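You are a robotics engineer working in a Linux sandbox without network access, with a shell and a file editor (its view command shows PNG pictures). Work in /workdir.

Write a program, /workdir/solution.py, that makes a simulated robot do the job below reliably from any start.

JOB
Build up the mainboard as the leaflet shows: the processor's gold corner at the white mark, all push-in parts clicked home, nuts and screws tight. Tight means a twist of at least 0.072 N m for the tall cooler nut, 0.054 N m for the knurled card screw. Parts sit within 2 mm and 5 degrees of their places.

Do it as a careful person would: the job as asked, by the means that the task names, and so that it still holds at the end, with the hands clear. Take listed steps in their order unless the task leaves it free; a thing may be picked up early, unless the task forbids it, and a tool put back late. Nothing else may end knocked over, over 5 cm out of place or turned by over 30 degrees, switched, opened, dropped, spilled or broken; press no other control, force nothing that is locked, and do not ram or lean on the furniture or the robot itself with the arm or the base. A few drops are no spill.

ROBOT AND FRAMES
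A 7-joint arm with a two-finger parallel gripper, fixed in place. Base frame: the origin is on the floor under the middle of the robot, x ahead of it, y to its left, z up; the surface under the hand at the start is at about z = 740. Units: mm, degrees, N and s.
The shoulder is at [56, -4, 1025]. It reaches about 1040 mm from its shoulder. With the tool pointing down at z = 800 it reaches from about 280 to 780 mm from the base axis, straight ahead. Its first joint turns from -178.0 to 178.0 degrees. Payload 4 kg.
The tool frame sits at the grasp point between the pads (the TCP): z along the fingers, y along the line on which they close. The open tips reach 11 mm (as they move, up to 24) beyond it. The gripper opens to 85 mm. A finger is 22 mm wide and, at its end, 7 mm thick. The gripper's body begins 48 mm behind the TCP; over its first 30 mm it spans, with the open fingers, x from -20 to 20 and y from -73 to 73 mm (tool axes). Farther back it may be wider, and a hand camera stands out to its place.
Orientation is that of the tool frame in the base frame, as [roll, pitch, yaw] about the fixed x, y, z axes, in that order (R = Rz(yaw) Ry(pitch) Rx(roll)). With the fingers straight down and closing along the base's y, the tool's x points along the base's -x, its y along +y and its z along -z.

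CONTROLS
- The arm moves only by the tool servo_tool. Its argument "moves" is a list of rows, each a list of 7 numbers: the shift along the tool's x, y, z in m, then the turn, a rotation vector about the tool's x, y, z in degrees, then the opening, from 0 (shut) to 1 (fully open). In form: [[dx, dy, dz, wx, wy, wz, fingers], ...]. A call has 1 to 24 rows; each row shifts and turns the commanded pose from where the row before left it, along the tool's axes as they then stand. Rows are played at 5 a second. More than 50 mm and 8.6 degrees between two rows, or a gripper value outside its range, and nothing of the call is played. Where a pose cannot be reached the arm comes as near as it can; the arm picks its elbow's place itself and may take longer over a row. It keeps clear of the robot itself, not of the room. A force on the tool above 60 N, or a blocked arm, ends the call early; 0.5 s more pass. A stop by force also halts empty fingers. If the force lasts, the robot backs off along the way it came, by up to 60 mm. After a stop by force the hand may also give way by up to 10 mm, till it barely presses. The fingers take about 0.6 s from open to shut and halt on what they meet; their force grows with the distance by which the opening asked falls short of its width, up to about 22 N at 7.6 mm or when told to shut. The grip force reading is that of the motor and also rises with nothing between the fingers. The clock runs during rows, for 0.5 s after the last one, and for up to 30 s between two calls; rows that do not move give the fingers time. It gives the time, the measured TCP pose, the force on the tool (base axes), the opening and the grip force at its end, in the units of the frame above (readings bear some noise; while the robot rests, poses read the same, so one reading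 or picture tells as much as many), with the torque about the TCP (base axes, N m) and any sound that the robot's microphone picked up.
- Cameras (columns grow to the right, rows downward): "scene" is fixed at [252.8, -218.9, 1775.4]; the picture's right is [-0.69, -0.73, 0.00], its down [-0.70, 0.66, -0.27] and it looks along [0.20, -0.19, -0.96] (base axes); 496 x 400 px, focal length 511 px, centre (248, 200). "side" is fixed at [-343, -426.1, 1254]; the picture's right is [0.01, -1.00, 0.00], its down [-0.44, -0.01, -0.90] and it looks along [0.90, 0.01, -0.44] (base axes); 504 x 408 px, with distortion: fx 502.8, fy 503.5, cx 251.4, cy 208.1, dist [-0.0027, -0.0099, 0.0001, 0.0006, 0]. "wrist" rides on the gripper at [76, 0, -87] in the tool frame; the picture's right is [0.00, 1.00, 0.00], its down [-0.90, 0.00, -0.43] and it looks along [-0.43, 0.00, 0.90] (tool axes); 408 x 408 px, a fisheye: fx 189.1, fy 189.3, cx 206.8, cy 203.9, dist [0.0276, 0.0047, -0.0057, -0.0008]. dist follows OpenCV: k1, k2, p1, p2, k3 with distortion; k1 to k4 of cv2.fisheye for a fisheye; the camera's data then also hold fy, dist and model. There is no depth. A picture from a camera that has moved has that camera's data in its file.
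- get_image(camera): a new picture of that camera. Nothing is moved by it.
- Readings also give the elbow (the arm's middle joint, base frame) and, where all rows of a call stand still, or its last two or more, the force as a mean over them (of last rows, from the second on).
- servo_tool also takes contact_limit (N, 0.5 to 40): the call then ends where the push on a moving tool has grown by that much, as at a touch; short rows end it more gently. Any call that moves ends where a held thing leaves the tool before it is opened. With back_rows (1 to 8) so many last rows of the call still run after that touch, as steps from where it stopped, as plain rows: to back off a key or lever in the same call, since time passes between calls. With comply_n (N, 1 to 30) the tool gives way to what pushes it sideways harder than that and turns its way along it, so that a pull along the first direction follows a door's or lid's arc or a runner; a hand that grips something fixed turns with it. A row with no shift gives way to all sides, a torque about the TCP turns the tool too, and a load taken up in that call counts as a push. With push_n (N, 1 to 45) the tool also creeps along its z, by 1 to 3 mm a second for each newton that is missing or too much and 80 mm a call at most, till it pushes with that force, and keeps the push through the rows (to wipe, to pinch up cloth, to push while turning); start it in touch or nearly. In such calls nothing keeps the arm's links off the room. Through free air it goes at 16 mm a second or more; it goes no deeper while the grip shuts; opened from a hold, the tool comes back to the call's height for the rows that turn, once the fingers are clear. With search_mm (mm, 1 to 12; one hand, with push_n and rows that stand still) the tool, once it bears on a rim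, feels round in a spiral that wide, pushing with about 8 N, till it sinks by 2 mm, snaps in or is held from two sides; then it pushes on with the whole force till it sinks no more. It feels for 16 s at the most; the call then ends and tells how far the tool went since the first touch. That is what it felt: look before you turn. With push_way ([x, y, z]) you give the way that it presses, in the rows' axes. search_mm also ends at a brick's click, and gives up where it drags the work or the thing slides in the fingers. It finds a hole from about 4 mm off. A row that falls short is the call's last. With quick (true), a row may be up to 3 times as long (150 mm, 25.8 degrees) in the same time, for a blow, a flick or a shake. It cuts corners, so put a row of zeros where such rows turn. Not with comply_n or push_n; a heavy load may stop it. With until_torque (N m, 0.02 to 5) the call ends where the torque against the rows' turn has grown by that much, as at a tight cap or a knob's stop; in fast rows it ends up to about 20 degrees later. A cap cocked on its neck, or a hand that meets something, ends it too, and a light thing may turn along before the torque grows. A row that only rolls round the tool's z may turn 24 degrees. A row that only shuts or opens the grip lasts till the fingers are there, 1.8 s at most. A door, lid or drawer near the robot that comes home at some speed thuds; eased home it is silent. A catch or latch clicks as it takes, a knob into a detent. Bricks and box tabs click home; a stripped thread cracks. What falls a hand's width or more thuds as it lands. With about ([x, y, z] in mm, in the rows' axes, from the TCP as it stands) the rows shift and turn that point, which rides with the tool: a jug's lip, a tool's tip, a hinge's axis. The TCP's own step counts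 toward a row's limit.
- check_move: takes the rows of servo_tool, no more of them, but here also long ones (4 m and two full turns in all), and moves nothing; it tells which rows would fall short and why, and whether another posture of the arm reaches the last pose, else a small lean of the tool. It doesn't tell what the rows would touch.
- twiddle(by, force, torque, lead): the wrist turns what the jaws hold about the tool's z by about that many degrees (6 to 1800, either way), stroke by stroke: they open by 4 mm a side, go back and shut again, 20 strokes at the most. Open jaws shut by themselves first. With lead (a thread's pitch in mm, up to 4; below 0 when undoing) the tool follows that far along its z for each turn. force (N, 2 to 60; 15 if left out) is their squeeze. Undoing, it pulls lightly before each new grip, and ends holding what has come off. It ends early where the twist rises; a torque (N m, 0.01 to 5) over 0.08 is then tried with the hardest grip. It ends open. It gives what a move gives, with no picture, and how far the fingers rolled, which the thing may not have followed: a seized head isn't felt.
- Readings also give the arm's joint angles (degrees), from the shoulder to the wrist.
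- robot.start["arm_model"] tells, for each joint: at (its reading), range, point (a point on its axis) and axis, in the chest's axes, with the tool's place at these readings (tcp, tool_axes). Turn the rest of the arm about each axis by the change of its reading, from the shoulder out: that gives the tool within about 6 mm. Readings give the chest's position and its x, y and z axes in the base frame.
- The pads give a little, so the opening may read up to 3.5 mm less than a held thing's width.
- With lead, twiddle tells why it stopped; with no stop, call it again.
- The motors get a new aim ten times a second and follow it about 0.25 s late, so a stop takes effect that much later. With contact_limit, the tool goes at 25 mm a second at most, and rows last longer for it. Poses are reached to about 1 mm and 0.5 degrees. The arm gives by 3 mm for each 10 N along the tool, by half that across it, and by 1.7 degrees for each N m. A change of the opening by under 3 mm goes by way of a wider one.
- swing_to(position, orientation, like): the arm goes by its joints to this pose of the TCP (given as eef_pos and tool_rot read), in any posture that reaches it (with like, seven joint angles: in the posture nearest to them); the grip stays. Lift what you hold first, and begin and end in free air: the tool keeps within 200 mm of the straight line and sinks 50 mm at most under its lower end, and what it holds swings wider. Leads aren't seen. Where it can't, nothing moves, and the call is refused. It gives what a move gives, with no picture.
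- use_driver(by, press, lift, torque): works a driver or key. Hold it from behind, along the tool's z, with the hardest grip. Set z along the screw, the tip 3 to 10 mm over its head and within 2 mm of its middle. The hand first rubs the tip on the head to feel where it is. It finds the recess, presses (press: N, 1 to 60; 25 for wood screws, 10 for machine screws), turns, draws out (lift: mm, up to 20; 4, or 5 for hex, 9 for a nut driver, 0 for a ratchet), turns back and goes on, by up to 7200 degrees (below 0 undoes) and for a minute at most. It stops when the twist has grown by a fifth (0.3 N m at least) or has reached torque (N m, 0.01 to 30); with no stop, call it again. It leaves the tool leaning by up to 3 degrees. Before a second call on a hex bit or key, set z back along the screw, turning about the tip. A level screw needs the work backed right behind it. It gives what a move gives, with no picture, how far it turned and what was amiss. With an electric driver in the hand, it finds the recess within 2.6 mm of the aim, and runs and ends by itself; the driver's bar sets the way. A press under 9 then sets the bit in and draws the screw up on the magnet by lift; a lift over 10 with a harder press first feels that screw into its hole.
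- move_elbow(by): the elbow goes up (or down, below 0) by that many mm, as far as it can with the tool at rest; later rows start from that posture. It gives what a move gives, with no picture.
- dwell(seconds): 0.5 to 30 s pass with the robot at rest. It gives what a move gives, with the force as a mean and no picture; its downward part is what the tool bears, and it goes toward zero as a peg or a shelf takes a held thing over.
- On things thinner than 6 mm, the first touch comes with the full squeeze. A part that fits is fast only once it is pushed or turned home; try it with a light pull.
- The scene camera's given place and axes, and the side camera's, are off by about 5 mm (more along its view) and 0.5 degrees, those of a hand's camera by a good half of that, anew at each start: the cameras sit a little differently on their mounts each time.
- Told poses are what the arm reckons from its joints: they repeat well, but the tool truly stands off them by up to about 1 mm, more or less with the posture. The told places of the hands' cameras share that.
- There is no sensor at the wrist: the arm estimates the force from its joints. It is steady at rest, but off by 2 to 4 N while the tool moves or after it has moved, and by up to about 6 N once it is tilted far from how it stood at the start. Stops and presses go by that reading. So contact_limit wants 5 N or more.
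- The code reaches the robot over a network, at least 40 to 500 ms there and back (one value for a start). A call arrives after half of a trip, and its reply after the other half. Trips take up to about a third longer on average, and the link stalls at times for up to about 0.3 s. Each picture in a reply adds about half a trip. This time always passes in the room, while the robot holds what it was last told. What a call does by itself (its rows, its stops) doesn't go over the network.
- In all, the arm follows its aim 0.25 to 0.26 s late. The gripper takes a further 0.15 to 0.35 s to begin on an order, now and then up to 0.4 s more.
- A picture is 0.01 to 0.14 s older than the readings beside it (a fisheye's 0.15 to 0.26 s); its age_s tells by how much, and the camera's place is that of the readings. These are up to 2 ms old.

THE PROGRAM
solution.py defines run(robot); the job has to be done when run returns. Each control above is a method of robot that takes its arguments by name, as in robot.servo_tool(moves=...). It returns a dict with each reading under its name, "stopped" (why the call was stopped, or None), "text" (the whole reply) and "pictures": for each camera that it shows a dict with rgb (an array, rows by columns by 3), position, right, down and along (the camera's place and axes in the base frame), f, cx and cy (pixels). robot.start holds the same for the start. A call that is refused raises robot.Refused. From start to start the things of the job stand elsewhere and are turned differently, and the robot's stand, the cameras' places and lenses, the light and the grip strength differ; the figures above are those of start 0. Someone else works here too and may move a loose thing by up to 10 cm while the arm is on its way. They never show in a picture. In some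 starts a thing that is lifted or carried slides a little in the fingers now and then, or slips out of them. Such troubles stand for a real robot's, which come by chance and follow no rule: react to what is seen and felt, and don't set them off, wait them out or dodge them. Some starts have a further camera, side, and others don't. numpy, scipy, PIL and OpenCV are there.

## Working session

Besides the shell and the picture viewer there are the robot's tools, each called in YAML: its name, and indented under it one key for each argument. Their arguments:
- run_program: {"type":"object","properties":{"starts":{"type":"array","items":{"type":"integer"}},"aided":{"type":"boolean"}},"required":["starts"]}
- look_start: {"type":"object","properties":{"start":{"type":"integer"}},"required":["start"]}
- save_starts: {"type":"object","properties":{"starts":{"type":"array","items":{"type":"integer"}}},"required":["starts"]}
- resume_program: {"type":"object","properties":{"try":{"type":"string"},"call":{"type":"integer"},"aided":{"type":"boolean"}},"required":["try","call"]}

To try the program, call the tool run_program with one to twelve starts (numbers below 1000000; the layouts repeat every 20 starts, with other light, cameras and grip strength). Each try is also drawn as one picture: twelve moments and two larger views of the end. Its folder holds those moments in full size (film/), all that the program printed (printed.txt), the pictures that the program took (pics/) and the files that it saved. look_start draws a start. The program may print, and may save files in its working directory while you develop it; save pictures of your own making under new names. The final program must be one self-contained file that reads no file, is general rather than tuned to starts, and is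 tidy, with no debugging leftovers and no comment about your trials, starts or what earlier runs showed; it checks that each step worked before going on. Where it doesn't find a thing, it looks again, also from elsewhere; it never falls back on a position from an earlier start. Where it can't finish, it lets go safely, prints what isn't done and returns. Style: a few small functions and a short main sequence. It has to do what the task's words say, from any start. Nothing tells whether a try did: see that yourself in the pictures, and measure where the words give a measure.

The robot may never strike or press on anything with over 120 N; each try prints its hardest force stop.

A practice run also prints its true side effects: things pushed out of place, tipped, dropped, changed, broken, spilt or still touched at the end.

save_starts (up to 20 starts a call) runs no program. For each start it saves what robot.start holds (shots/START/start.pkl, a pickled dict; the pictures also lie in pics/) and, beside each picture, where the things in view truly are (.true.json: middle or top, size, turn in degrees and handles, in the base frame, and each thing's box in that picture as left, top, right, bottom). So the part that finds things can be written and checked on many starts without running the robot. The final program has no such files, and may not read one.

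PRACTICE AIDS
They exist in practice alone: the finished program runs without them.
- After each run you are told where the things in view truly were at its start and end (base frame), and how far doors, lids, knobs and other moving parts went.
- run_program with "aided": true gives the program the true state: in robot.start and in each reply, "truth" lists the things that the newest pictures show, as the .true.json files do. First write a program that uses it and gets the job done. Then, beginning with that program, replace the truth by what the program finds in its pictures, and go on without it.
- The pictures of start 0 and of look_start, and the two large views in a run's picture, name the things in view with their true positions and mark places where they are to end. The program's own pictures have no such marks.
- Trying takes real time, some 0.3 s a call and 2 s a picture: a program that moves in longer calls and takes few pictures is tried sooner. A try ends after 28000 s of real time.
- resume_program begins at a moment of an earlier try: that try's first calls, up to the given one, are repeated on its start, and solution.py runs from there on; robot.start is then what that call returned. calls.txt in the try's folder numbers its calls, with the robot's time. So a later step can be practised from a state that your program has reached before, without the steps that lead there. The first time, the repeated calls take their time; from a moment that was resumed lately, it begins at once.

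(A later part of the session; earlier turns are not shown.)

```bash
cd /workdir; cat w/rv.py w/dev_spy.py w/pl2.py w/build.py; ls runs | tail -14; for s in 132 133 134 135 136 137 138 139 140 141 142 143; do echo == $s; grep -n -i "network" runs/022_start$s/log.txt | cut -c1-170 | head -30; done
```

```text
from lib import *
def tcp_of(r):
    T=pose(r['eef_pos']); T[:3,:3]=Rotation.from_euler('xyz',r['tool_rot'],degrees=True).as_matrix(); return T
class Rec:
    def __init__(s,run):
        s.dir=glob.glob(f'/workdir/runs/*{run}')[-1]; s.d=load(s.dir+'/rec.pkl'); s.E=s.d['events']
        class F: start=s.d['start']
        s.w=w=World(F); w.mount,w.gain=s.d['mount'],s.d['gain']; lo,hi=s.d['table']; w.table.shape=Shape(('wood',False,lo[0],hi[0]),step=20); s.V={}; w.furniture['rack'].shape=RACK
    def view(s,i):
        if i not in s.V:
            p,r,_=s.d['shots'][i]; p=dict(p,rgb=cv2.imdecode(p['rgb'],1))
            s.V[i]=View(p,Thing('hand',hand(round(r['grip_width'])),tcp_of(r)),s.w.lens,s.w.mount,s.w.gain)
        return s.V[i]
    def at(s,e):
        w=s.w
        for t,(n,p,st) in zip(w.things,e['things']): t.pose,t.state=p,st
        w.level=w.board.pose[2,3]
        c=[t for t in w.things if t.name==e['name'] and t.pose is not None]; t=min(c,key=lambda t:norm((t.pose-e['pose'])[:3,3])); t.pose=e['pose']
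        return w,t,[s.view(i) for i in e['shots']]
    def pick(s,tag=None,name=None): return [e for e in s.E if tag in(None,e['tag']) and (name is None or e['name']==name)]
    def show(s,e,px=300,size=None,dots=True):
        w,t,V=s.at(e)
        return [label(draw(v,[t]*dots,t.centre(),size or 2.2*t.shape.radius+25,px,w.others(t)),f"{e['tag']} {i}") for v,i in zip(V,e['shots'])]
import pickle,time,traceback
LOG=open('log.txt','w'); EVENTS=[]
np.set_printoptions(precision=1,suppress=True,linewidth=200)
def log(*a): print(*a,file=LOG,flush=True)
class Spy:
    def __init__(s,robot): s.robot=robot; s.start=robot.start; s.Refused=robot.Refused; s.last=robot.start; s.shots=[]; s.n=0; s.world=None
    def __getattr__(s,name):
        def call(**k):
            if s.last['clock']>CAP: raise Cap('time cap')
            try: r=getattr(s.robot,name)(**k); s.n+=1
            except s.Refused as e: log('   REFUSED',name,str(e)[:200]); raise
            if name=='get_image':
                s.shots.append(({a:(cv2.imencode('.png',b)[1] if a=='rgb' else b) for a,b in r['pictures']['wrist'].items()},{k:v for k,v in s.last.items() if k not in('pictures','arm_model','truth')},r.get('truth')))
                log(f'   #{s.n} picture {len(s.shots)-1}')
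            else:
                s.last=r; w=s.world; p=np.array(r['eef_pos'])
                if w and w.board.pose is not None: p=carry(inv(w.board.pose),p)
                t=' | '.join(l for l in r['text'].split('\n') if l.split(':')[0] not in('clock','eef_pos','tool_rot','ft_force','torque','grip_width','gripper_force','joint angles','elbow','chest position','chest axes','mean force',"joints allow a turn about the tool's z of",'truth'))
                t=t.replace("the force on the tool changed by as much as was asked; the commanded pose now lies on the row's line, as far along as the tool got",'contact')
                log(f"   #{s.n} t{r['clock']:.0f} {name} {len(k.get('moves',[]))}",{a:b for a,b in k.items() if a not in('moves','position','orientation','like','seconds','push_way')} or '',p,'F',np.array(r['ft_force']),'Tz',r['torque'][2],'w',r['grip_width'],'j3 %.0f'%r['joint angles'][2],t[:500])
            return r
        return call
SPY=None
def snapshot(tag,part,n=1,**k):
    w=SPY.world; EVENTS.append(dict(tag=tag,name=part.name,pose=part.pose,shots=list(range(len(SPY.shots)-n,len(SPY.shots))),things=[(t.name,t.pose,t.state) for t in w.things],**k))
def wrap(name):
    def deco(g):
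        f=globals()[name]; globals()[name]=lambda *a,**k:g(f,*a,**k)
    return deco
def onboard(v): return SPY.world.board.pose[:3,:3].T@v
@wrap('confirm')
def _(f,world,part,views):
    b=part.pose; r=f(world,part,views)
    q=fit(part.at(part.pose),views,world.others(part),(1,1,.3,.3,.3,.5),(1.5,))
    log(f'confirm {part.name} {r} q{q:.2f} moved',onboard(part.centre()-part.at(b).centre()),turn_of(part.pose@inv(b))); snapshot('confirm',part,len(views),before=b,ok=r); return r
@wrap('look_at_held')
def _(f,world,view):
    part,before=world.arm.held
    try: r=f(world,view)
    finally: snapshot('held',part,before=before)
    log(f'held {part.name} slide {r:.1f} q{agreement(part,[view],world.others(part)):.2f}',carry(world.arm.held[1],part.shape.centre)-carry(before,part.shape.centre),turn_of(world.arm.held[1]@inv(before))); return r
@wrap('sits')
def _(f,world,part):
    r=f(world,part); log('sits',part.name,r); snapshot('sits',part,2); return r
@wrap('take_stock')
def _(f,world,views,*a):
    f(world,views,*a); snapshot('stock',world.board,len(SPY.shots)); log('stock; cpu %.0f'%time.process_time(),[(t.name[:4],round(1000*t.mark)) for t in world.things if t.mark])
@wrap('find_again')
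def _(f,world,part):
    log('TROUBLE',part.name); n=len(SPY.shots); b=part.pose; t0=time.process_time(); f(world,part); snapshot('again',part,len(SPY.shots)-n,before=b)
    log('found',part.name,carry(inv(world.board.pose),part.centre()),part.pose[2,:3].round(2).tolist(),'mark %.0f'%(1000*part.mark),'pics',len(SPY.shots)-n,'cpu %.0f'%(time.process_time()-t0),'TRUE',true_of(part,n))
TRUE_NAME={'processor sink':'processor heat sink','nut':'tall cooler nut','fan':'small cooler fan','chipset sink':'square chipset heat sink','regulator sink':'long regulator heat sink','memory card':'long memory card','screw':'knurled card screw'}
def true_of(part,first):
    seen={tuple(x['centre']):x for s in SPY.shots[first:] for x in s[2] or [] if x['name']==TRUE_NAME.get(part.name,part.name)}
    return [(carry(inv(SPY.world.board.pose),c).round().tolist(),x.get('tilt')) for c,x in seen.items()]
@wrap('drag')
def _(f,world,part,touch,path):
    b=part.centre(); log('DRAG',part.name,onboard(path[-1])); f(world,part,touch,path); log('dragged by',onboard(part.centre()-b))
@wrap('insert')
def _(f,world,part,put):
    log('INSTALL',part.name,'seat tool at',carry(inv(world.board.pose),put.tool[:3,3]),'z',onboard(put.tool[:3,2]).round(2).tolist()); r=f(world,part,put); log('entered',r); return r
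@wrap('fasten')
def _(f,world,part,put,seat):
    f(world,part,put,seat); log('DONE',part.name,'t%.0f'%SPY.last['clock'])
_print=print
def print(*a,**k):
    _print(*a,**k)
    if 'file' not in k: log('SAID',*a)
    if 'file' not in k and str(a[0]).startswith('Stopped'): log(traceback.format_exc())
class Cap(BaseException): pass
CAP=3600
_plan=Planner.plan
def plan(self):
    t0=time.process_time(); pick,put=_plan(self); B=inv(self.world.board.pose)
    if not pick: log('PLAN',self.part.name,'NO PICK',carry(B,self.part.centre()),'up',self.part.pose[2,:3].round(2).tolist()); snapshot('nopick',self.part,0); return pick,put
    log(f'PLAN {self.part.name}',carry(B,self.part.centre()),'up',self.part.pose[2,:3].round(2).tolist(),'->','seat' if put.seat else carry(B@put.frame,self.part.shape.centre),f'cost {pick.grasp.cost:.1f}+{pick.cost:.1f}+{put.cost:.1f} w{pick.grasp.width:.1f} z',(B@pick.tool)[:3,2].round(2).tolist(),'out',len(pick.out),[b.name for b in pick.blockers+put.blockers],f'cpu {time.process_time()-t0:.0f}')
    return pick,put
Planner.plan=plan
_world=World.__init__
def _init(self,robot): _world(self,robot); robot.world=self
World.__init__=_init
def dump():
    w=SPY.world
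    pickle.dump(dict(shots=SPY.shots,events=EVENTS,mount=w.mount,gain=w.gain,table=(w.table.shape.low,w.table.shape.high) if w.table.shape else None,things=[(t.name,t.pose,t.state) for t in w.things],start={k:v for k,v in SPY.start.items()}),open('rec.pkl','wb'))
@wrap('run')
def _(f,robot):
    global SPY
    SPY=Spy(robot)
    try: f(SPY)
    except Cap: print('CAP; not done:',[p.name for p in SPY.world.parts if p.state!='seated'])
    except Exception: print(traceback.format_exc()[-600:])
    print('t%.0f'%SPY.last['clock']); log('cpu',time.process_time()); dump()
@wrap('rescue')
def _(f,world,part):
    log('RESCUE',part.name,carry(inv(world.board.pose),part.centre()),part.pose[2,:3].round(2).tolist()); snapshot('rescue',part,0); f(world,part)
@wrap('close_on')
def _(f,world,part,pick,tool):
    log('CLOSE',part.name,'w%.1f'%pick.grasp.width,'overlap %.1f'%contact(part.shape,pick.grasp.tool@pose(tip(pick.grasp.width)*Z))[2],'at',carry(inv(world.board.pose),tool[:3,3]),'z',onboard(tool[:3,2]).round(2).tolist(),'y',onboard(tool[:3,1]).round(2).tolist()); f(world,part,pick,tool)
from sv import *
from multiprocessing import Pool
def mkworld(n):
    w,V=calsv(n); R=refs(n)
    for t in [*w.furniture.values(),*w.parts]:
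        r=next(r for r in R if r.name==t.name); R.remove(r); t.pose=r.pose
        if t.shape.rod.all(): t.pose=t.pose@spin(Z,np.degrees(np.arctan2(-t.pose[2,0],t.pose[2,1])))
    w.furniture['rack'].shape=RACK
    for k in ('memory card','processor','coin cell'):
        for t,h in zip([t for t in w.parts if t.name==k],homes(w,PART[k])): t.pose=h; t.state='home'
    return w
def sim(w,part,seats,log,chain=()):
    for k in range(7):
        bed_down(w,part); t0=time.time(); pick,put=Planner(w,part,seats,chain).plan(); dt=time.time()-t0
        if not pick: raise Trouble("no pick "+part.name)
        bl=pick.blockers+put.blockers+(shut_in(w,part,seats) if put.seat else [])
        if bl:
            log.append(f'[{part.name[:4]} blocked by {bl[0].name[:4]}]'); sim(w,bl[0],None,log,(*chain,part)); continue
        seat=put.seat; part.pose=put.frame; c=pick.cost+put.cost+pick.grasp.cost
        if not seat or c>7 or dt>5 or "gra" in part.name:
            log.append(f"{part.name[:4]}{'>seat' if seat else '>%d,%d'%tuple(carry(inv(w.board.pose),part.centre())[:2])} w{pick.grasp.width:.0f} c{pick.cost:.0f}+{put.cost:.0f}+{pick.grasp.cost:.0f}"+(f' t{dt:.0f}' if dt>2 else '')+(' slide' if pick.out else ''))
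        part.state='seated' if seat else 'loose'
        if seat or seats is None: return
    raise Trouble('loop '+part.name)
def why(w,part,frame=None,seat=False):
    import collections
    pl=Planner(w,part,waiting=()); C=collections.Counter(); frame=part.pose if frame is None else frame; O=pl.obstacles
    def worst(g): g=np.where(pl.movable,9,g); k=g.argmin(); return O.owner[k].name+str(k-list(O.owner).index(O.owner[k])),g[k]
    for g in part.kind.grasps:
        tool=w.arm.eased(frame@g.tool,7)[0]
        if tool[2,2]>.2: continue
        closed=Thing('',hand(round(g.width)),tool); op=Thing('',hand(round(min(g.width+6,85))),tool)
        if w.arm.posture(tool)[0] is None: r='reach'
        elif worst(O.gaps(closed))[1]<-.3: r='closed '+worst(O.gaps(closed))[0]
        elif pl.access(frame,g,seat=seat): r='OK'
        elif pl.access(frame,g,trapped=True): r='trapped'
        elif Obstacles([part.at(frame)]).room(op,-40*tool[:3,2])<1: r='self'
        elif worst(O.gaps(op,-40*tool[:3,2]))[1]<-.3: r='open '+worst(O.gaps(op,-40*tool[:3,2]))[0]
        else: r='other'
        C[r]+=1
    return dict(C)
def go(n):
    w=mkworld(n); log=[]; t0=time.time()
    for kind in PARTS:
        for part,(x,y,z,yaw) in zip([p for p in w.parts if p.kind is kind],kind.seats):
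            seat=w.board.pose@P(x,y,z,yaw)
            if "card" not in kind.name: part.pose=seat; part.state="seated"; continue
            try: sim(w,part,seat,log)
            except Trouble as e: log.append('!!!'+str(e)+str(part.pose[2,:3].round(1))+str({k:v for k,v in why(w,part).items() if k[:2]!='cl' or 'table' in k})); part.pose=seat; part.state='seated'
    return f'{n} ({time.time()-t0:.0f}s): '+'; '.join(log)
if __name__=='__main__':
    with Pool(2) as p:
        for r in p.imap(go,[int(a) for a in sys.argv[1:]] or range(20)): print(r,flush=True)
import glob,sys
src=''.join(open(f).read() for f in sorted(glob.glob('/workdir/src/[a-y]_*.py')))
for f in sys.argv[1:]: src+='\n\n'+open(f).read()
open('/workdir/solution.py','w').write(src.rstrip()+'\n')
020_start124
021_start124
022_start132
022_start133
022_start134
022_start135
022_start136
022_start137
022_start138
022_start139
022_start140
022_start141
022_start142
022_start143
== 132
664:PLAN network card [-273.9  121.    13.1] up [0.06, 0.99, 0.12] -> [-319.2 -211.1    8.2] cost 1.0+0.4+1.6 w16.1 z [0.13, 0.0, -0.99] out 0 [] cpu 1
668:confirm network card True q0.47 moved [ 0.  -0.2 -0.6] [ 0.2 -0.3  0.2]
669:CLOSE network card w16.1 overlap 10.0 at [-267.7  139.8   35.6] z [0.13, 0.01, -0.99] y [0.91, -0.4, 0.11]
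681:held network card slide 0.7 q0.35 [-0.3 -0.5 -0.3] [ 0.2 -0.4  0.1]
695:confirm network card True q0.43 moved [-0.4  1.  -0.9] [-1.  -0.6  0.6]
696:PLAN network card [-319.9 -209.8    7.8] up [0.03, 1.0, -0.02] -> seat cost 1.4+0.4+0.3 w1.6 z [0.26, 0.97, 0.03] out 0 [] cpu 0
700:confirm network card True q0.26 moved [0.  0.1 0.1] [ 0.5  0.4 -0.2]
701:CLOSE network card w1.6 overlap 6.4 at [-343.3 -255.7    1.5] z [0.26, 0.97, 0.01] y [0.03, 0.01, -1.0]
715:held network card slide 43.2 q0.37 [ 16.7  -0.1 -13.5] [-0.3 42.2 -0.5]
720:held network card slide 0.6 q0.30 [-0.1  0.4 -0.4] [-0.   0.   0.3]
736:confirm network card True q0.50 moved [-1.2  1.2 -1. ] [ 0.4 -0.6  0. ]
737:PLAN network card [ 230.6 -209.7    7.5] up [0.02, 1.0, -0.01] -> seat cost 0.7+0.9+0.3 w1.6 z [0.0, 1.0, 0.01] out 0 [] cpu 0
741:confirm network card True q0.32 moved [ 0.1 -0.1  0.4] [-0.   0.4 -0.1]
742:CLOSE network card w1.6 overlap 8.0 at [ 209.8 -253.6    1.6] z [0.0, 1.0, 0.0] y [0.02, 0.0, -1.0]
755:held network card slide 1.3 q0.46 [ 0.1 -0.6 -0. ] [ 1.1 -1.   0.1]
758:INSTALL network card seat tool at [-108.9   71.5   91.9] z [0.02, 0.02, -1.0]
765:DONE network card t1476
== 133
169:PLAN graphics card [ -5.9 -92.2  23.8] up [0.0, -1.0, -0.0] -> [ 461.1 -210.2    7.8] cost 0.0+12.3+0.3 w64.5 z [-0.01, -0.0, -1.0] out 0 ['network card'] cpu 3
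170:PLAN network card [-43.4  13.9  30.6] up [0.24, -0.97, 0.03] -> [ 436.5 -210.2    4.4] cost 1.0+0.5+0.3 w54.5 z [0.02, 0.1, -0.99] out 0 [] cpu 2
174:confirm network card True q0.45 moved [ 0.1 -0.1  0.5] [-0.2  0.3 -0. ]
175:CLOSE network card w54.5 overlap 4.8 at [-43.8  17.2  54. ] z [0.03, 0.1, -0.99] y [1.0, 0.07, 0.03]
188:held network card slide 1.0 q0.43 [ 0.5 -0.1 -0.1] [ 0.  -1.1 -0. ]
201:confirm network card True q0.45 moved [-0.7  0.4 -0.1] [ 0.3 -1.1 -0.2]
660:PLAN network card [ 435.6 -208.9    5.4] up [0.19, -0.98, -0.02] -> seat cost 0.7+0.3+0.3 w1.6 z [0.0, 1.0, 0.01] out 0 [] cpu 0
668:confirm network card True q0.32 moved [ 0.  -0.  -0.2] [0.6 0.4 0.2]
669:CLOSE network card w1.6 overlap 8.0 at [ 457.3 -253.     7.1] z [-0.0, 1.0, 0.0] y [0.19, -0.0, 0.98]
684:held network card slide 1.3 q0.36 [-0.9 -0.4 -0.1] [ 0.6 -0.2 -0.4]
687:INSTALL network card seat tool at [-109.1   71.9   93.1] z [0.01, 0.01, -1.0]
693:DONE network card t1429
== 134
149:PLAN processor [339.8 -37.8  23.5] up [-0.0, 0.0, 1.0] -> seat cost 0.0+0.8+14.3 w30.5 z [-0.0, 0.0, -1.0] out 0 ['network card'] cpu 0
150:PLAN network card [27.8 10.3 36.4] up [-0.25, 0.96, 0.1] -> [ 442.6 -210.5    8.1] cost 1.0+0.3+0.3 w16.1 z [-0.27, 0.02, -0.96] out 0 [] cpu 3
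157:confirm network card True q0.31 moved [0.1 0.  0. ] [0.4 0.6 0.1]
158:CLOSE network card w16.1 overlap 10.0 at [51.7  0.3 51.9] z [-0.27, 0.01, -0.96] y [-0.43, -0.9, 0.11]
< truncated lines 229-249 >
...NE network card t1569
== 135
567:PLAN network card [-103.5  164.2   35.3] up [-0.25, 0.0, 0.97] -> seat cost 4.7+0.4+1.7 w1.6 z [0.13, 0.23, -0.96] out 10 [] cpu 0
573:confirm network card True q0.30 moved [-0.1 -0.1 -0.7] [-0.3  0.1  0.1]
574:CLOSE network card w1.6 overlap 6.2 at [-91.  173.8  79.2] z [0.14, 0.23, -0.96] y [0.86, -0.51, 0.0]
607:TROUBLE network card
679:found network card [-196.6   95.3   34.5] [0.28, 0.94, 0.2] mark 135 pics 18 cpu 10 TRUE []
680:PLAN network card [-196.6   95.3   35.2] up [0.28, 0.94, 0.2] -> [ 238.  -211.1    8.2] cost 1.0+0.3+0.3 w16.1 z [-0.01, 0.35, -0.94] out 0 [] cpu 2
684:confirm network card True q0.45 moved [ 0.1 -0.1 -1. ] [ 0.6 -0.   0.1]
685:CLOSE network card w16.1 overlap 10.0 at [-208.5  103.9   61.2] z [-0.02, 0.34, -0.94] y [0.79, 0.58, 0.19]
698:held network card slide 0.5 q0.35 [ 0.  -0.4 -0.2] [ 0.1 -0.1 -0. ]
713:confirm network card True q0.41 moved [-0.4  0.6 -1.4] [ 0.2 -0.1 -0.3]
714:PLAN network card [ 238.2 -209.7    7.3] up [0.02, 1.0, -0.01] -> seat cost 0.7+0.5+0.3 w1.6 z [0.01, 1.0, 0.01] out 0 [] cpu 0
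718:confirm network card True q0.31 moved [-0.   0.1  0.1] [ 0.2  0.5 -0.1]
719:CLOSE network card w1.6 overlap 8.0 at [ 217.1 -253.5    1. ] z [0.01, 1.0, -0.0] y [0.02, -0.0, -1.0]
733:held network card slide 1.6 q0.34 [-0.1 -0.2 -0.1] [-0.5 -2.5 -0.4]
737:INSTALL network card seat tool at [-108.4   69.6   92. ] z [-0.01, 0.04, -1.0]
744:DONE network card t1426
== 136
643:PLAN network card [-164.7  -21.    17.1] up [0.09, -0.9, 0.43] -> [ 211.7 -211.7    4.3] cost 3.4+1.7+0.3 w54.5 z [-0.33, 0.47, -0.81] out 0 [] cpu 2
650:confirm network card True q0.37 moved [-0.2 -0.1 -1.3] [0.2 0.2 0.5]
651:CLOSE network card w54.5 overlap 2.3 at [-151.8   -7.3   41.7] z [-0.34, 0.47, -0.82] y [-0.9, 0.09, 0.42]
664:held network card slide 1.2 q0.41 [-0.8 -0.3 -0.3] [ 0.4  0.4 -0.5]
677:confirm network card True q0.42 moved [ 0.4 -0.2 -0.2] [-0.1 -0.9  1. ]
678:PLAN network card [ 212.8 -211.9    5.2] up [0.19, -0.98, -0.01] -> seat cost 0.0+0.7+0.3 w1.6 z [-0.01, 1.0, 0.01] out 0 [] cpu 0
686:confirm network card True q0.27 moved [-0.  -0.  -0.6] [0.8 0.4 0. ]
687:CLOSE network card w1.6 overlap 11.7 at [ 235.  -251.6    7.1] z [-0.01, 1.0, 0.0] y [0.2, 0.0, 0.98]
703:held network card slide 0.9 q0.30 [-0.5 -0.3 -0.1] [-0.   0.6  0. ]
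707:INSTALL network card seat tool at [-108.4   72.4   89.5] z [-0.0, -0.01, -1.0]
714:DONE network card t1400
== 137
1170:PLAN network card [-309.5   10.3   12.7] up [0.13, 0.99, -0.02] -> [-323.3 -211.9    8.3] cost 1.0+0.4+0.3 w16.1 z [0.11, 0.06, -0.99] out 0 [] cpu 2
1174:confirm network card True q0.44 moved [ 0.1 -0.1  0. ] [-0.6 -0.5  0.2]
1175:CLOSE network card w16.1 overlap 10.0 at [-291.6   13.9   36.7] z [0.12, 0.07, -0.99] y [-0.28, 0.96, 0.04]
1185:held network card slide 0.5 q0.42 [-0.   0.5 -0.2] [ 0.1 -0.1  0.1]
1198:confirm network card True q0.42 moved [ 0.1  1.2 -0.7] [-0.2  0.   0.4]
1199:PLAN network card [-324.  -210.1    8.8] up [0.03, 1.0, -0.02] -> seat cost 0.7+0.4+0.3 w1.6 z [-0.0, 1.0, 0.02] out 0 [] cpu 0
1203:confirm network card True q0.37 moved [-0.   0.  -0.6] [ 0.4  0.  -0.2]
1204:CLOSE network card w1.6 overlap 8.0 at [-344.9 -253.9    1.5] z [0.0, 1.0, 0.01] y [0.03, 0.01, -1.0]
1219:held network card slide 45.9 q0.24 [ 12.   -0.2 -23.8] [-0.2 40.6 -0.4]
1221:SAID the network card hung askew in the hand; looking again
1227:TROUBLE network card
1291:found network card [-273.8 -126.2    7.5] [0.03, 1.0, -0.03] mark 162 pics 18 cpu 11 TRUE []
1292:PLAN network card [-273.8 -126.2    7.5] up [0.03, 1.0, -0.03] -> [-324.  -211.9    8.3] cost 1.0+1.0+0.3 w16.1 z [-0.0, 0.04, -1.0] out 0 [] cpu 1
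1296:confirm network card True q0.44 moved [-0.1 -0.   0.1] [-0.   0.2 -0. ]
1297:CLOSE network card w16.1 overlap 10.0 at [-260.  -111.2   29.6] z [0.0, 0.04, -1.0] y [-0.77, 0.64, 0.02]
1308:held network card slide 0.9 q0.42 [ 0.3  0.3 -0.4] [ 0.  -0.8  0.2]
1320:confirm network card True q0.41 moved [-0.8  0.5 -1. ] [-1.1 -0.6  0.5]
1321:PLAN network card [-324.2 -211.1    8.6] up [0.03, 1.0, -0.02] -> seat cost 0.8+0.8+0.3 w1.6 z [0.25, 0.97, 0.02] out 0 [] cpu 0
1325:confirm network card True q0.26 moved [-0.   0.1 -0.5] [ 0.3  0.3 -0.1]
1326:CLOSE network card w1.6 overlap 9.7 at [-347.2 -253.3    1.5] z [0.25, 0.97, 0.02] y [0.03, 0.01, -1.0]
1341:held network card slide 39.6 q0.28 [ 14.   -0.5 -13.2] [ 0.1 40.5 -0.1]
1345:held network card slide 0.8 q0.28 [-0.3 -0.3  0. ] [-0.5 -0.1 -0.8]
1361:confirm network card True q0.40 moved [0.1 0.6 0.4] [ 0.  -0.7 -0.7]
1362:PLAN network card [-333.  -211.     5.1] up [0.19, -0.98, -0.01] -> seat cost 2.4+1.5+0.6 w1.6 z [0.27, 0.96, -0.04] out 0 [] cpu 0
1366:confirm network card True q0.37 moved [-0.1  0.  -0.3] [0.9 0.7 0.3]
1367:CLOSE network card w1.6 overlap 9.9 at [-294.7 -253.2    4.3] z [0.26, 0.96, -0.06] y [0.19, 0.01, 0.98]
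1383:held network card slide 47.1 q0.26 [ -2.3  -0.3 -27.8] [ 0.1 36.8 -0.7]
1387:held network card slide 0.8 q0.21 [ 0.6  0.2 -0.1] [ 0.3 -0.2  0.2]
1400:confirm network card False q0.07 moved [0. 0. 0.] [-0. -0.  0.]
1401:SAID the network card did not stay where it was put; looking again
== 138
563:PLAN network card [-164.5  143.    14.4] up [0.02, 0.99, 0.12] -> [-353.9 -186.9    8.3] cost 5.7+3.5+0.5 w54.5 z [-0.2, 0.28, -0.94] out 0 [] cpu 2
567:confirm network card True q0.38 moved [ 0.  -0.1 -0.8] [-0.1 -0.2  0. ]
568:CLOSE network card w54.5 overlap 2.2 at [-176.6  186.9   28.8] z [-0.2, 0.28, -0.94] y [-0.95, -0.29, 0.12]
583:held network card slide 13.3 q0.37 [3.5 0.1 7.6] [ 0.1 -8.7  0.5]
589:held network card slide 0.5 q0.37 [-0.2  0.3 -0.2] [ 0.1 -0.3  0.1]
602:confirm network card True q0.38 moved [-0.4  0.5 -0.9] [ 0.5 -0.7  0.4]
603:PLAN network card [-347.6 -186.5    8.4] up [0.03, 1.0, -0.01] -> [-324.4 -212.3    8.3] cost 1.0+0.5+2.4 w16.1 z [-0.01, 0.03, -1.0] out 0 [] cpu 2
607:confirm network card True q0.40 moved [ 0.2 -0.  -0.5] [-0.2 -0.1 -0.3]
608:CLOSE network card w16.1 overlap 10.0 at [-346.9 -166.1   30.4] z [-0.01, 0.03, -1.0] y [1.0, 0.01, -0.01]
620:held network card slide 0.9 q0.33 [-0.5 -0.3  0. ] [ 0.2 -0.9 -0.3]
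634:confirm network card True q0.42 moved [-0.1  1.  -1. ] [-0.7 -0.3 -0.3]
635:PLAN network card [-324.6 -211.2    7.7] up [0.03, 1.0, -0.01] -> seat cost 1.4+0.3+0.3 w1.6 z [0.26, 0.97, 0.02] out 0 [] cpu 0
639:confirm network card True q0.30 moved [-0.1  0.1  0.1] [ 0.2  0.3 -0.1]
640:CLOSE network card w1.6 overlap 6.4 at [-348.3 -257.     1.6] z [0.26, 0.96, 0.02] y [0.03, 0.01, -1.0]
656:held network card slide 0.6 q0.33 [-0.2 -0.5 -0.1] [-0.   0.2 -0. ]
659:INSTALL network card seat tool at [-108.4   69.5   94. ] z [-0.0, 0.26, -0.97]
665:DONE network card t1322
== 139
139:PLAN processor [344.9 -53.5  23. ] up [-0.0, 0.0, 1.0] -> seat cost 0.0+0.8+14.3 w30.5 z [-0.0, 0.0, -1.0] out 0 ['network card'] cpu 0
140:PLAN network card [20.  42.4 29.9] up [-0.04, -0.98, 0.2] -> [-309.1 -211.     4.3] cost 0.0+0.3+0.7 w54.5 z [-0.18, 0.09, -0.98] out 0 [] cpu 1
144:confirm network card True q0.39 moved [ 0.1 -0.1 -0. ] [-0.1  0.3 -0. ]
145:CLOSE network card w54.5 overlap 6.0 at [23.5 40.8 50.6] z [-0.18, 0.09, -0.98] y [0.78, -0.6, -0.2]
156:held network card slide 8.3 q0.37 [-7.1  0.4  3.6] [-0.4 -0.7  0.4]
163:held network card slide 0.4 q0.37 [ 0.  -0.3 -0.2] [-0.2 -0.1 -0. ]
176:confirm network card True q0.31 moved [-0.7  1.7  0.8] [ 0.8 -0.9 -0.7]
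663:PLAN network card [-306.9 -208.8    5.3] up [0.2, -0.98, -0.0] -> seat cost 0.7+1.0+0.3 w1.6 z [0.01, 1.0, 0.0] out 0 [] cpu 0
671:confirm network card True q0.32 moved [ 0.3 -0.  -0.5] [0.2 0.3 0. ]
672:CLOSE network card w1.6 overlap 8.0 at [-285.3 -253.     7.2] z [0.01, 1.0, -0.0] y [0.19, 0.0, 0.98]
683:held network card slide 0.0 q0.03 [0. 0. 0.] [-0. -0.  0.]
687:INSTALL network card seat tool at [-108.6   71.6   92.5] z [-0.0, 0.01, -1.0]
710:TROUBLE network card
781:found network card [-178.    82.5   25.7] [0.04, 0.88, 0.47] mark 70 pics 18 cpu 13 TRUE []
782:PLAN network card [-178.    82.5   25.7] up [0.04, 0.88, 0.47] -> [-221.3 -211.1    8.1] cost 2.0+0.3+1.1 w16.1 z [0.26, 0.47, -0.84] out 0 [] cpu 2
786:confirm network card True q0.30 moved [ 0.4  0.  -0.5] [ 0.3  0.4 -0. ]
787:CLOSE network card w16.1 overlap 7.9 at [-200.3   69.5   47.5] z [0.26, 0.46, -0.85] y [-0.08, 0.89, 0.46]
801:held network card slide 3.9 q0.26 [-1.6 -0.2  2.5] [-0.2  1.9  0.1]
803:SAID the network card hung askew in the hand; looking again
809:TROUBLE network card
816:found network card [-270.7 -161.1    7.8] [0.04, 1.0, -0.05] mark 61 pics 2 cpu 2 TRUE []
817:PLAN network card [-270.7 -161.1    7.8] up [0.04, 1.0, -0.05] -> [-277.1 -211.1    8.1] cost 1.0+0.4+0.3 w16.1 z [-0.01, 0.06, -1.0] out 0 [] cpu 2
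823:confirm network card True q0.38 moved [ 0.2 -0.  -0.1] [-0.4 -1.1  0. ]
824:CLOSE network card w16.1 overlap 10.0 at [-255.2 -148.1   30. ] z [-0.01, 0.08, -1.0] y [-0.72, 0.69, 0.07]
835:held network card slide 0.8 q0.35 [-0.2  0.3  0.6] [ 0.2 -1.  -0. ]
851:confirm network card True q0.28 moved [ 0.4  0.7 -2. ] [3.  0.9 0.3]
852:PLAN network card [-276.9 -210.3    7.5] up [-0.0, 1.0, 0.04] -> seat cost 0.0+0.7+0.3 w1.6 z [-0.0, 1.0, -0.04] out 0 [] cpu 0
856:confirm network card True q0.30 moved [-0.2 -0.1  0.2] [-1.4  0.1 -0.1]
857:CLOSE network card w1.6 overlap 11.7 at [-298.  -250.5    2.4] z [0.0, 1.0, -0.03] y [0.02, -0.03, -1.0]
871:held network card slide 3.0 q0.22 [ 2.3 -0.3 -0.8] [ 0.1 -1.  -0.5]
== 140
194:PLAN beeper [112.8  47.4  18. ] up [-0.0, 0.0, 1.0] -> seat cost 0.0+0.7+12.6 w12.0 z [0.0, -0.0, -1.0] out 0 ['network card'] cpu 6
195:PLAN network card [ -14.2 -142.8   24.8] up [0.08, 0.99, 0.11] -> [ 443.9 -211.8    8.2] cost 1.0+0.7+0.3 w16.1 z [-0.08, 0.12, -0.99] out 0 [] cpu 2
199:confirm network card True q0.37 moved [-0.3  0.3 -3.3] [-1.1  3.7 -0.2]
200:PLAN network card [ -14.5 -142.5   21.5] up [0.02, 1.0, 0.08] -> [ 438.6 -211.8    8.2] cost 1.0+0.4+0.3 w16.1 z [-0.02, 0.08, -1.0] out 0 [] cpu 2
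204:confirm network card True q0.48 moved [-0.5  0.1 -1.8] [-1.   2.6  0. ]
205:PLAN network card [ -15.  -142.4   19.7] up [-0.02, 1.0, 0.06] -> [ 449.1 -211.8    8.2] cost 1.0+0.3+0.3 w16.1 z [0.02, 0.06, -1.0] out 0 [] cpu 2
209:confirm network card True q0.47 moved [-0.  0.  0.] [-0.1  0.1  0. ]
210:CLOSE network card w16.1 overlap 10.0 at [ -36.6 -143.    40.6] z [0.03, 0.06, -1.0] y [0.01, 1.0, 0.06]
242:SAID the network card is caught; looking again
248:TROUBLE network card
255:found network card [ -14.7 -143.9   16. ] [0.06, 0.97, 0.22] mark 145 pics 2 cpu 2 TRUE []
256:PLAN network card [ -14.7 -143.9   16. ] up [0.06, 0.97, 0.22] -> [ 441.2 -211.8    8.2] cost 2.0+2.8+0.3 w16.1 z [0.3, 0.19, -0.94] out 0 [] cpu 2
260:confirm network card True q0.46 moved [-0.   0.1 -0. ] [-0.   0.2 -0. ]
261:CLOSE network card w16.1 overlap 7.9 at [ -38.5 -147.4   40.6] z [0.3, 0.19, -0.93] y [0.06, 0.97, 0.22]
274:held network card slide 0.9 q0.40 [-0.6 -0.4 -0.2] [-0.  -0.4  0.3]
290:confirm network card True q0.46 moved [ 0.3  0.2 -2. ] [ 0.6 -0.2  0.4]
674:PLAN network card [ 441.5 -210.8    7.3] up [0.01, 1.0, 0.0] -> seat cost 0.0+0.8+0.3 w1.6 z [-0.0, 1.0, -0.0] out 0 [] cpu 0
679:confirm network card True q0.34 moved [-0.1 -0.   0.8] [-0.8  0.3  0.1]
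680:CLOSE network card w1.6 overlap 11.7 at [ 420.8 -250.9    1.6] z [-0.0, 1.0, 0.01] y [0.02, 0.01, -1.0]
692:held network card slide 0.8 q0.33 [0.8 0.1 0.1] [-0.1  0.1 -0.4]
695:INSTALL network card seat tool at [-108.5   71.9   88.5] z [-0.0, -0.01, -1.0]
701:DONE network card t1690
== 141
645:PLAN fan [-334.4   -9.7    6.8] up [-0.0, -0.0, 1.0] -> seat cost 0.0+12.4+0.4 w50.0 z [-0.0, 0.0, -1.0] out 0 ['network card'] cpu 0
646:PLAN network card [-288.2   33.7   20.5] up [-0.07, 1.0, 0.02] -> [-337.8 -212.3    8.3] cost 1.0+0.3+0.3 w16.1 z [-0.07, -0.01, -1.0] out 0 [] cpu 2
650:confirm network card True q0.43 moved [-0.  -0.1 -0.7] [ 0.3 -0.3 -0.2]
651:CLOSE network card w16.1 overlap 10.0 at [-265.6   31.2   39.5] z [-0.08, -0.01, -1.0] y [0.1, 1.0, -0.02]
663:held network card slide 0.6 q0.41 [-0.3  0.3  0.4] [-0.1 -1.   0.1]
676:confirm network card True q0.43 moved [-0.   0.4 -0.1] [-0.4 -0.4  0.2]
704:PLAN network card [-337.9 -211.8    8.4] up [0.03, 1.0, -0.0] -> seat cost 0.8+0.7+0.3 w1.6 z [0.25, 0.97, 0.01] out 0 [] cpu 0
741:PLAN network card [-337.9 -211.8    8.4] up [0.03, 1.0, -0.0] -> seat cost 0.8+0.7+0.3 w1.6 z [0.25, 0.97, 0.01] out 0 [] cpu 0
750:confirm network card True q0.28 moved [ 0.1 -0.  -0.7] [ 0.2 -0.3 -0. ]
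751:CLOSE network card w1.6 overlap 9.7 at [-361.2 -253.9    1.7] z [0.25, 0.97, 0.01] y [0.02, 0.01, -1.0]
766:held network card slide 0.7 q0.32 [-0.2 -0.1 -0.2] [-0.2  0.9  0.2]
770:INSTALL network card seat tool at [-108.3   70.    90.6] z [-0.0, 0.24, -0.97]
776:DONE network card t1532
== 142
628:PLAN network card [-262.2   60.2   15.5] up [0.01, 1.0, 0.02] -> [-330.3 -211.6    8.1] cost 1.0+0.3+2.3 w16.1 z [-0.0, 0.02, -1.0] out 0 [] cpu 1
634:confirm network card True q0.43 moved [ 0.2 -0.1 -0.2] [ 0.5  0.2 -0.1]
635:CLOSE network card w16.1 overlap 10.0 at [-278.1   73.4   37.5] z [-0.0, 0.01, -1.0] y [0.62, 0.78, 0.01]
646:held network card slide 0.6 q0.36 [ 0.  -0.2 -0.3] [ 0.1 -0.7 -0.2]
661:confirm network card True q0.44 moved [-0.3  0.2 -1.5] [-0.6  0.  -0.7]
662:PLAN network card [-331.  -211.2    7.1] up [0.03, 1.0, -0.01] -> seat cost 0.8+0.9+0.3 w1.6 z [0.27, 0.96, 0.02] out 0 [] cpu 0
666:confirm network card True q0.29 moved [0.  0.  0.1] [ 0.3  0.2 -0. ]
667:CLOSE network card w1.6 overlap 9.7 at [-354.8 -252.9    0.3] z [0.27, 0.96, 0.01] y [0.03, 0.01, -1.0]
683:held network card slide 0.6 q0.30 [ 0.   0.2 -0.2] [-0.8 -0.1 -0. ]
687:INSTALL network card seat tool at [-109.    68.2   91.2] z [-0.01, 0.26, -0.97]
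693:DONE network card t1575
== 143
522:PLAN network card [-142.8   16.7   17.3] up [0.06, 1.0, -0.03] -> [ 235.6 -211.5    8.1] cost 1.0+0.7+0.3 w16.1 z [0.07, 0.01, -1.0] out 0 [] cpu 3
528:confirm network card True q0.42 moved [-0.  -0.  -0.2] [-0.1 -0.4 -0. ]
529:CLOSE network card w16.1 overlap 10.0 at [-123.7   11.3   39.7] z [0.06, 0.02, -1.0] y [-0.21, -0.98, -0.03]
540:held network card slide 0.9 q0.38 [ 0.3 -0.  -0.1] [ 0.2 -1.  -0.1]
553:confirm network card True q0.45 moved [-0.3  1.  -1.9] [-0.1 -0.4  0.1]
554:PLAN network card [ 235.7 -210.8    7. ] up [0.02, 1.0, -0.01] -> seat cost 0.0+0.8+12.3 w1.6 z [-0.01, 1.0, 0.01] out 0 ['graphics card'] cpu 0
597:PLAN network card [ 235.7 -210.8    7. ] up [0.02, 1.0, -0.01] -> seat cost 0.0+0.8+0.3 w1.6 z [-0.01, 1.0, 0.01] out 0 [] cpu 0
601:confirm network card True q0.31 moved [ 0.  -0.   0.3] [ 0.   0.4 -0. ]
602:CLOSE network card w1.6 overlap 11.7 at [ 215.1 -250.9    0.7] z [-0.0, 1.0, 0.0] y [0.02, 0.0, -1.0]
614:held network card slide 0.6 q0.29 [-0.4  0.  -0.1] [-0.   0.2 -0.4]
618:INSTALL network card seat tool at [-108.9   72.1   89.2] z [-0.0, -0.0, -1.0]
625:DONE network card t1418
```

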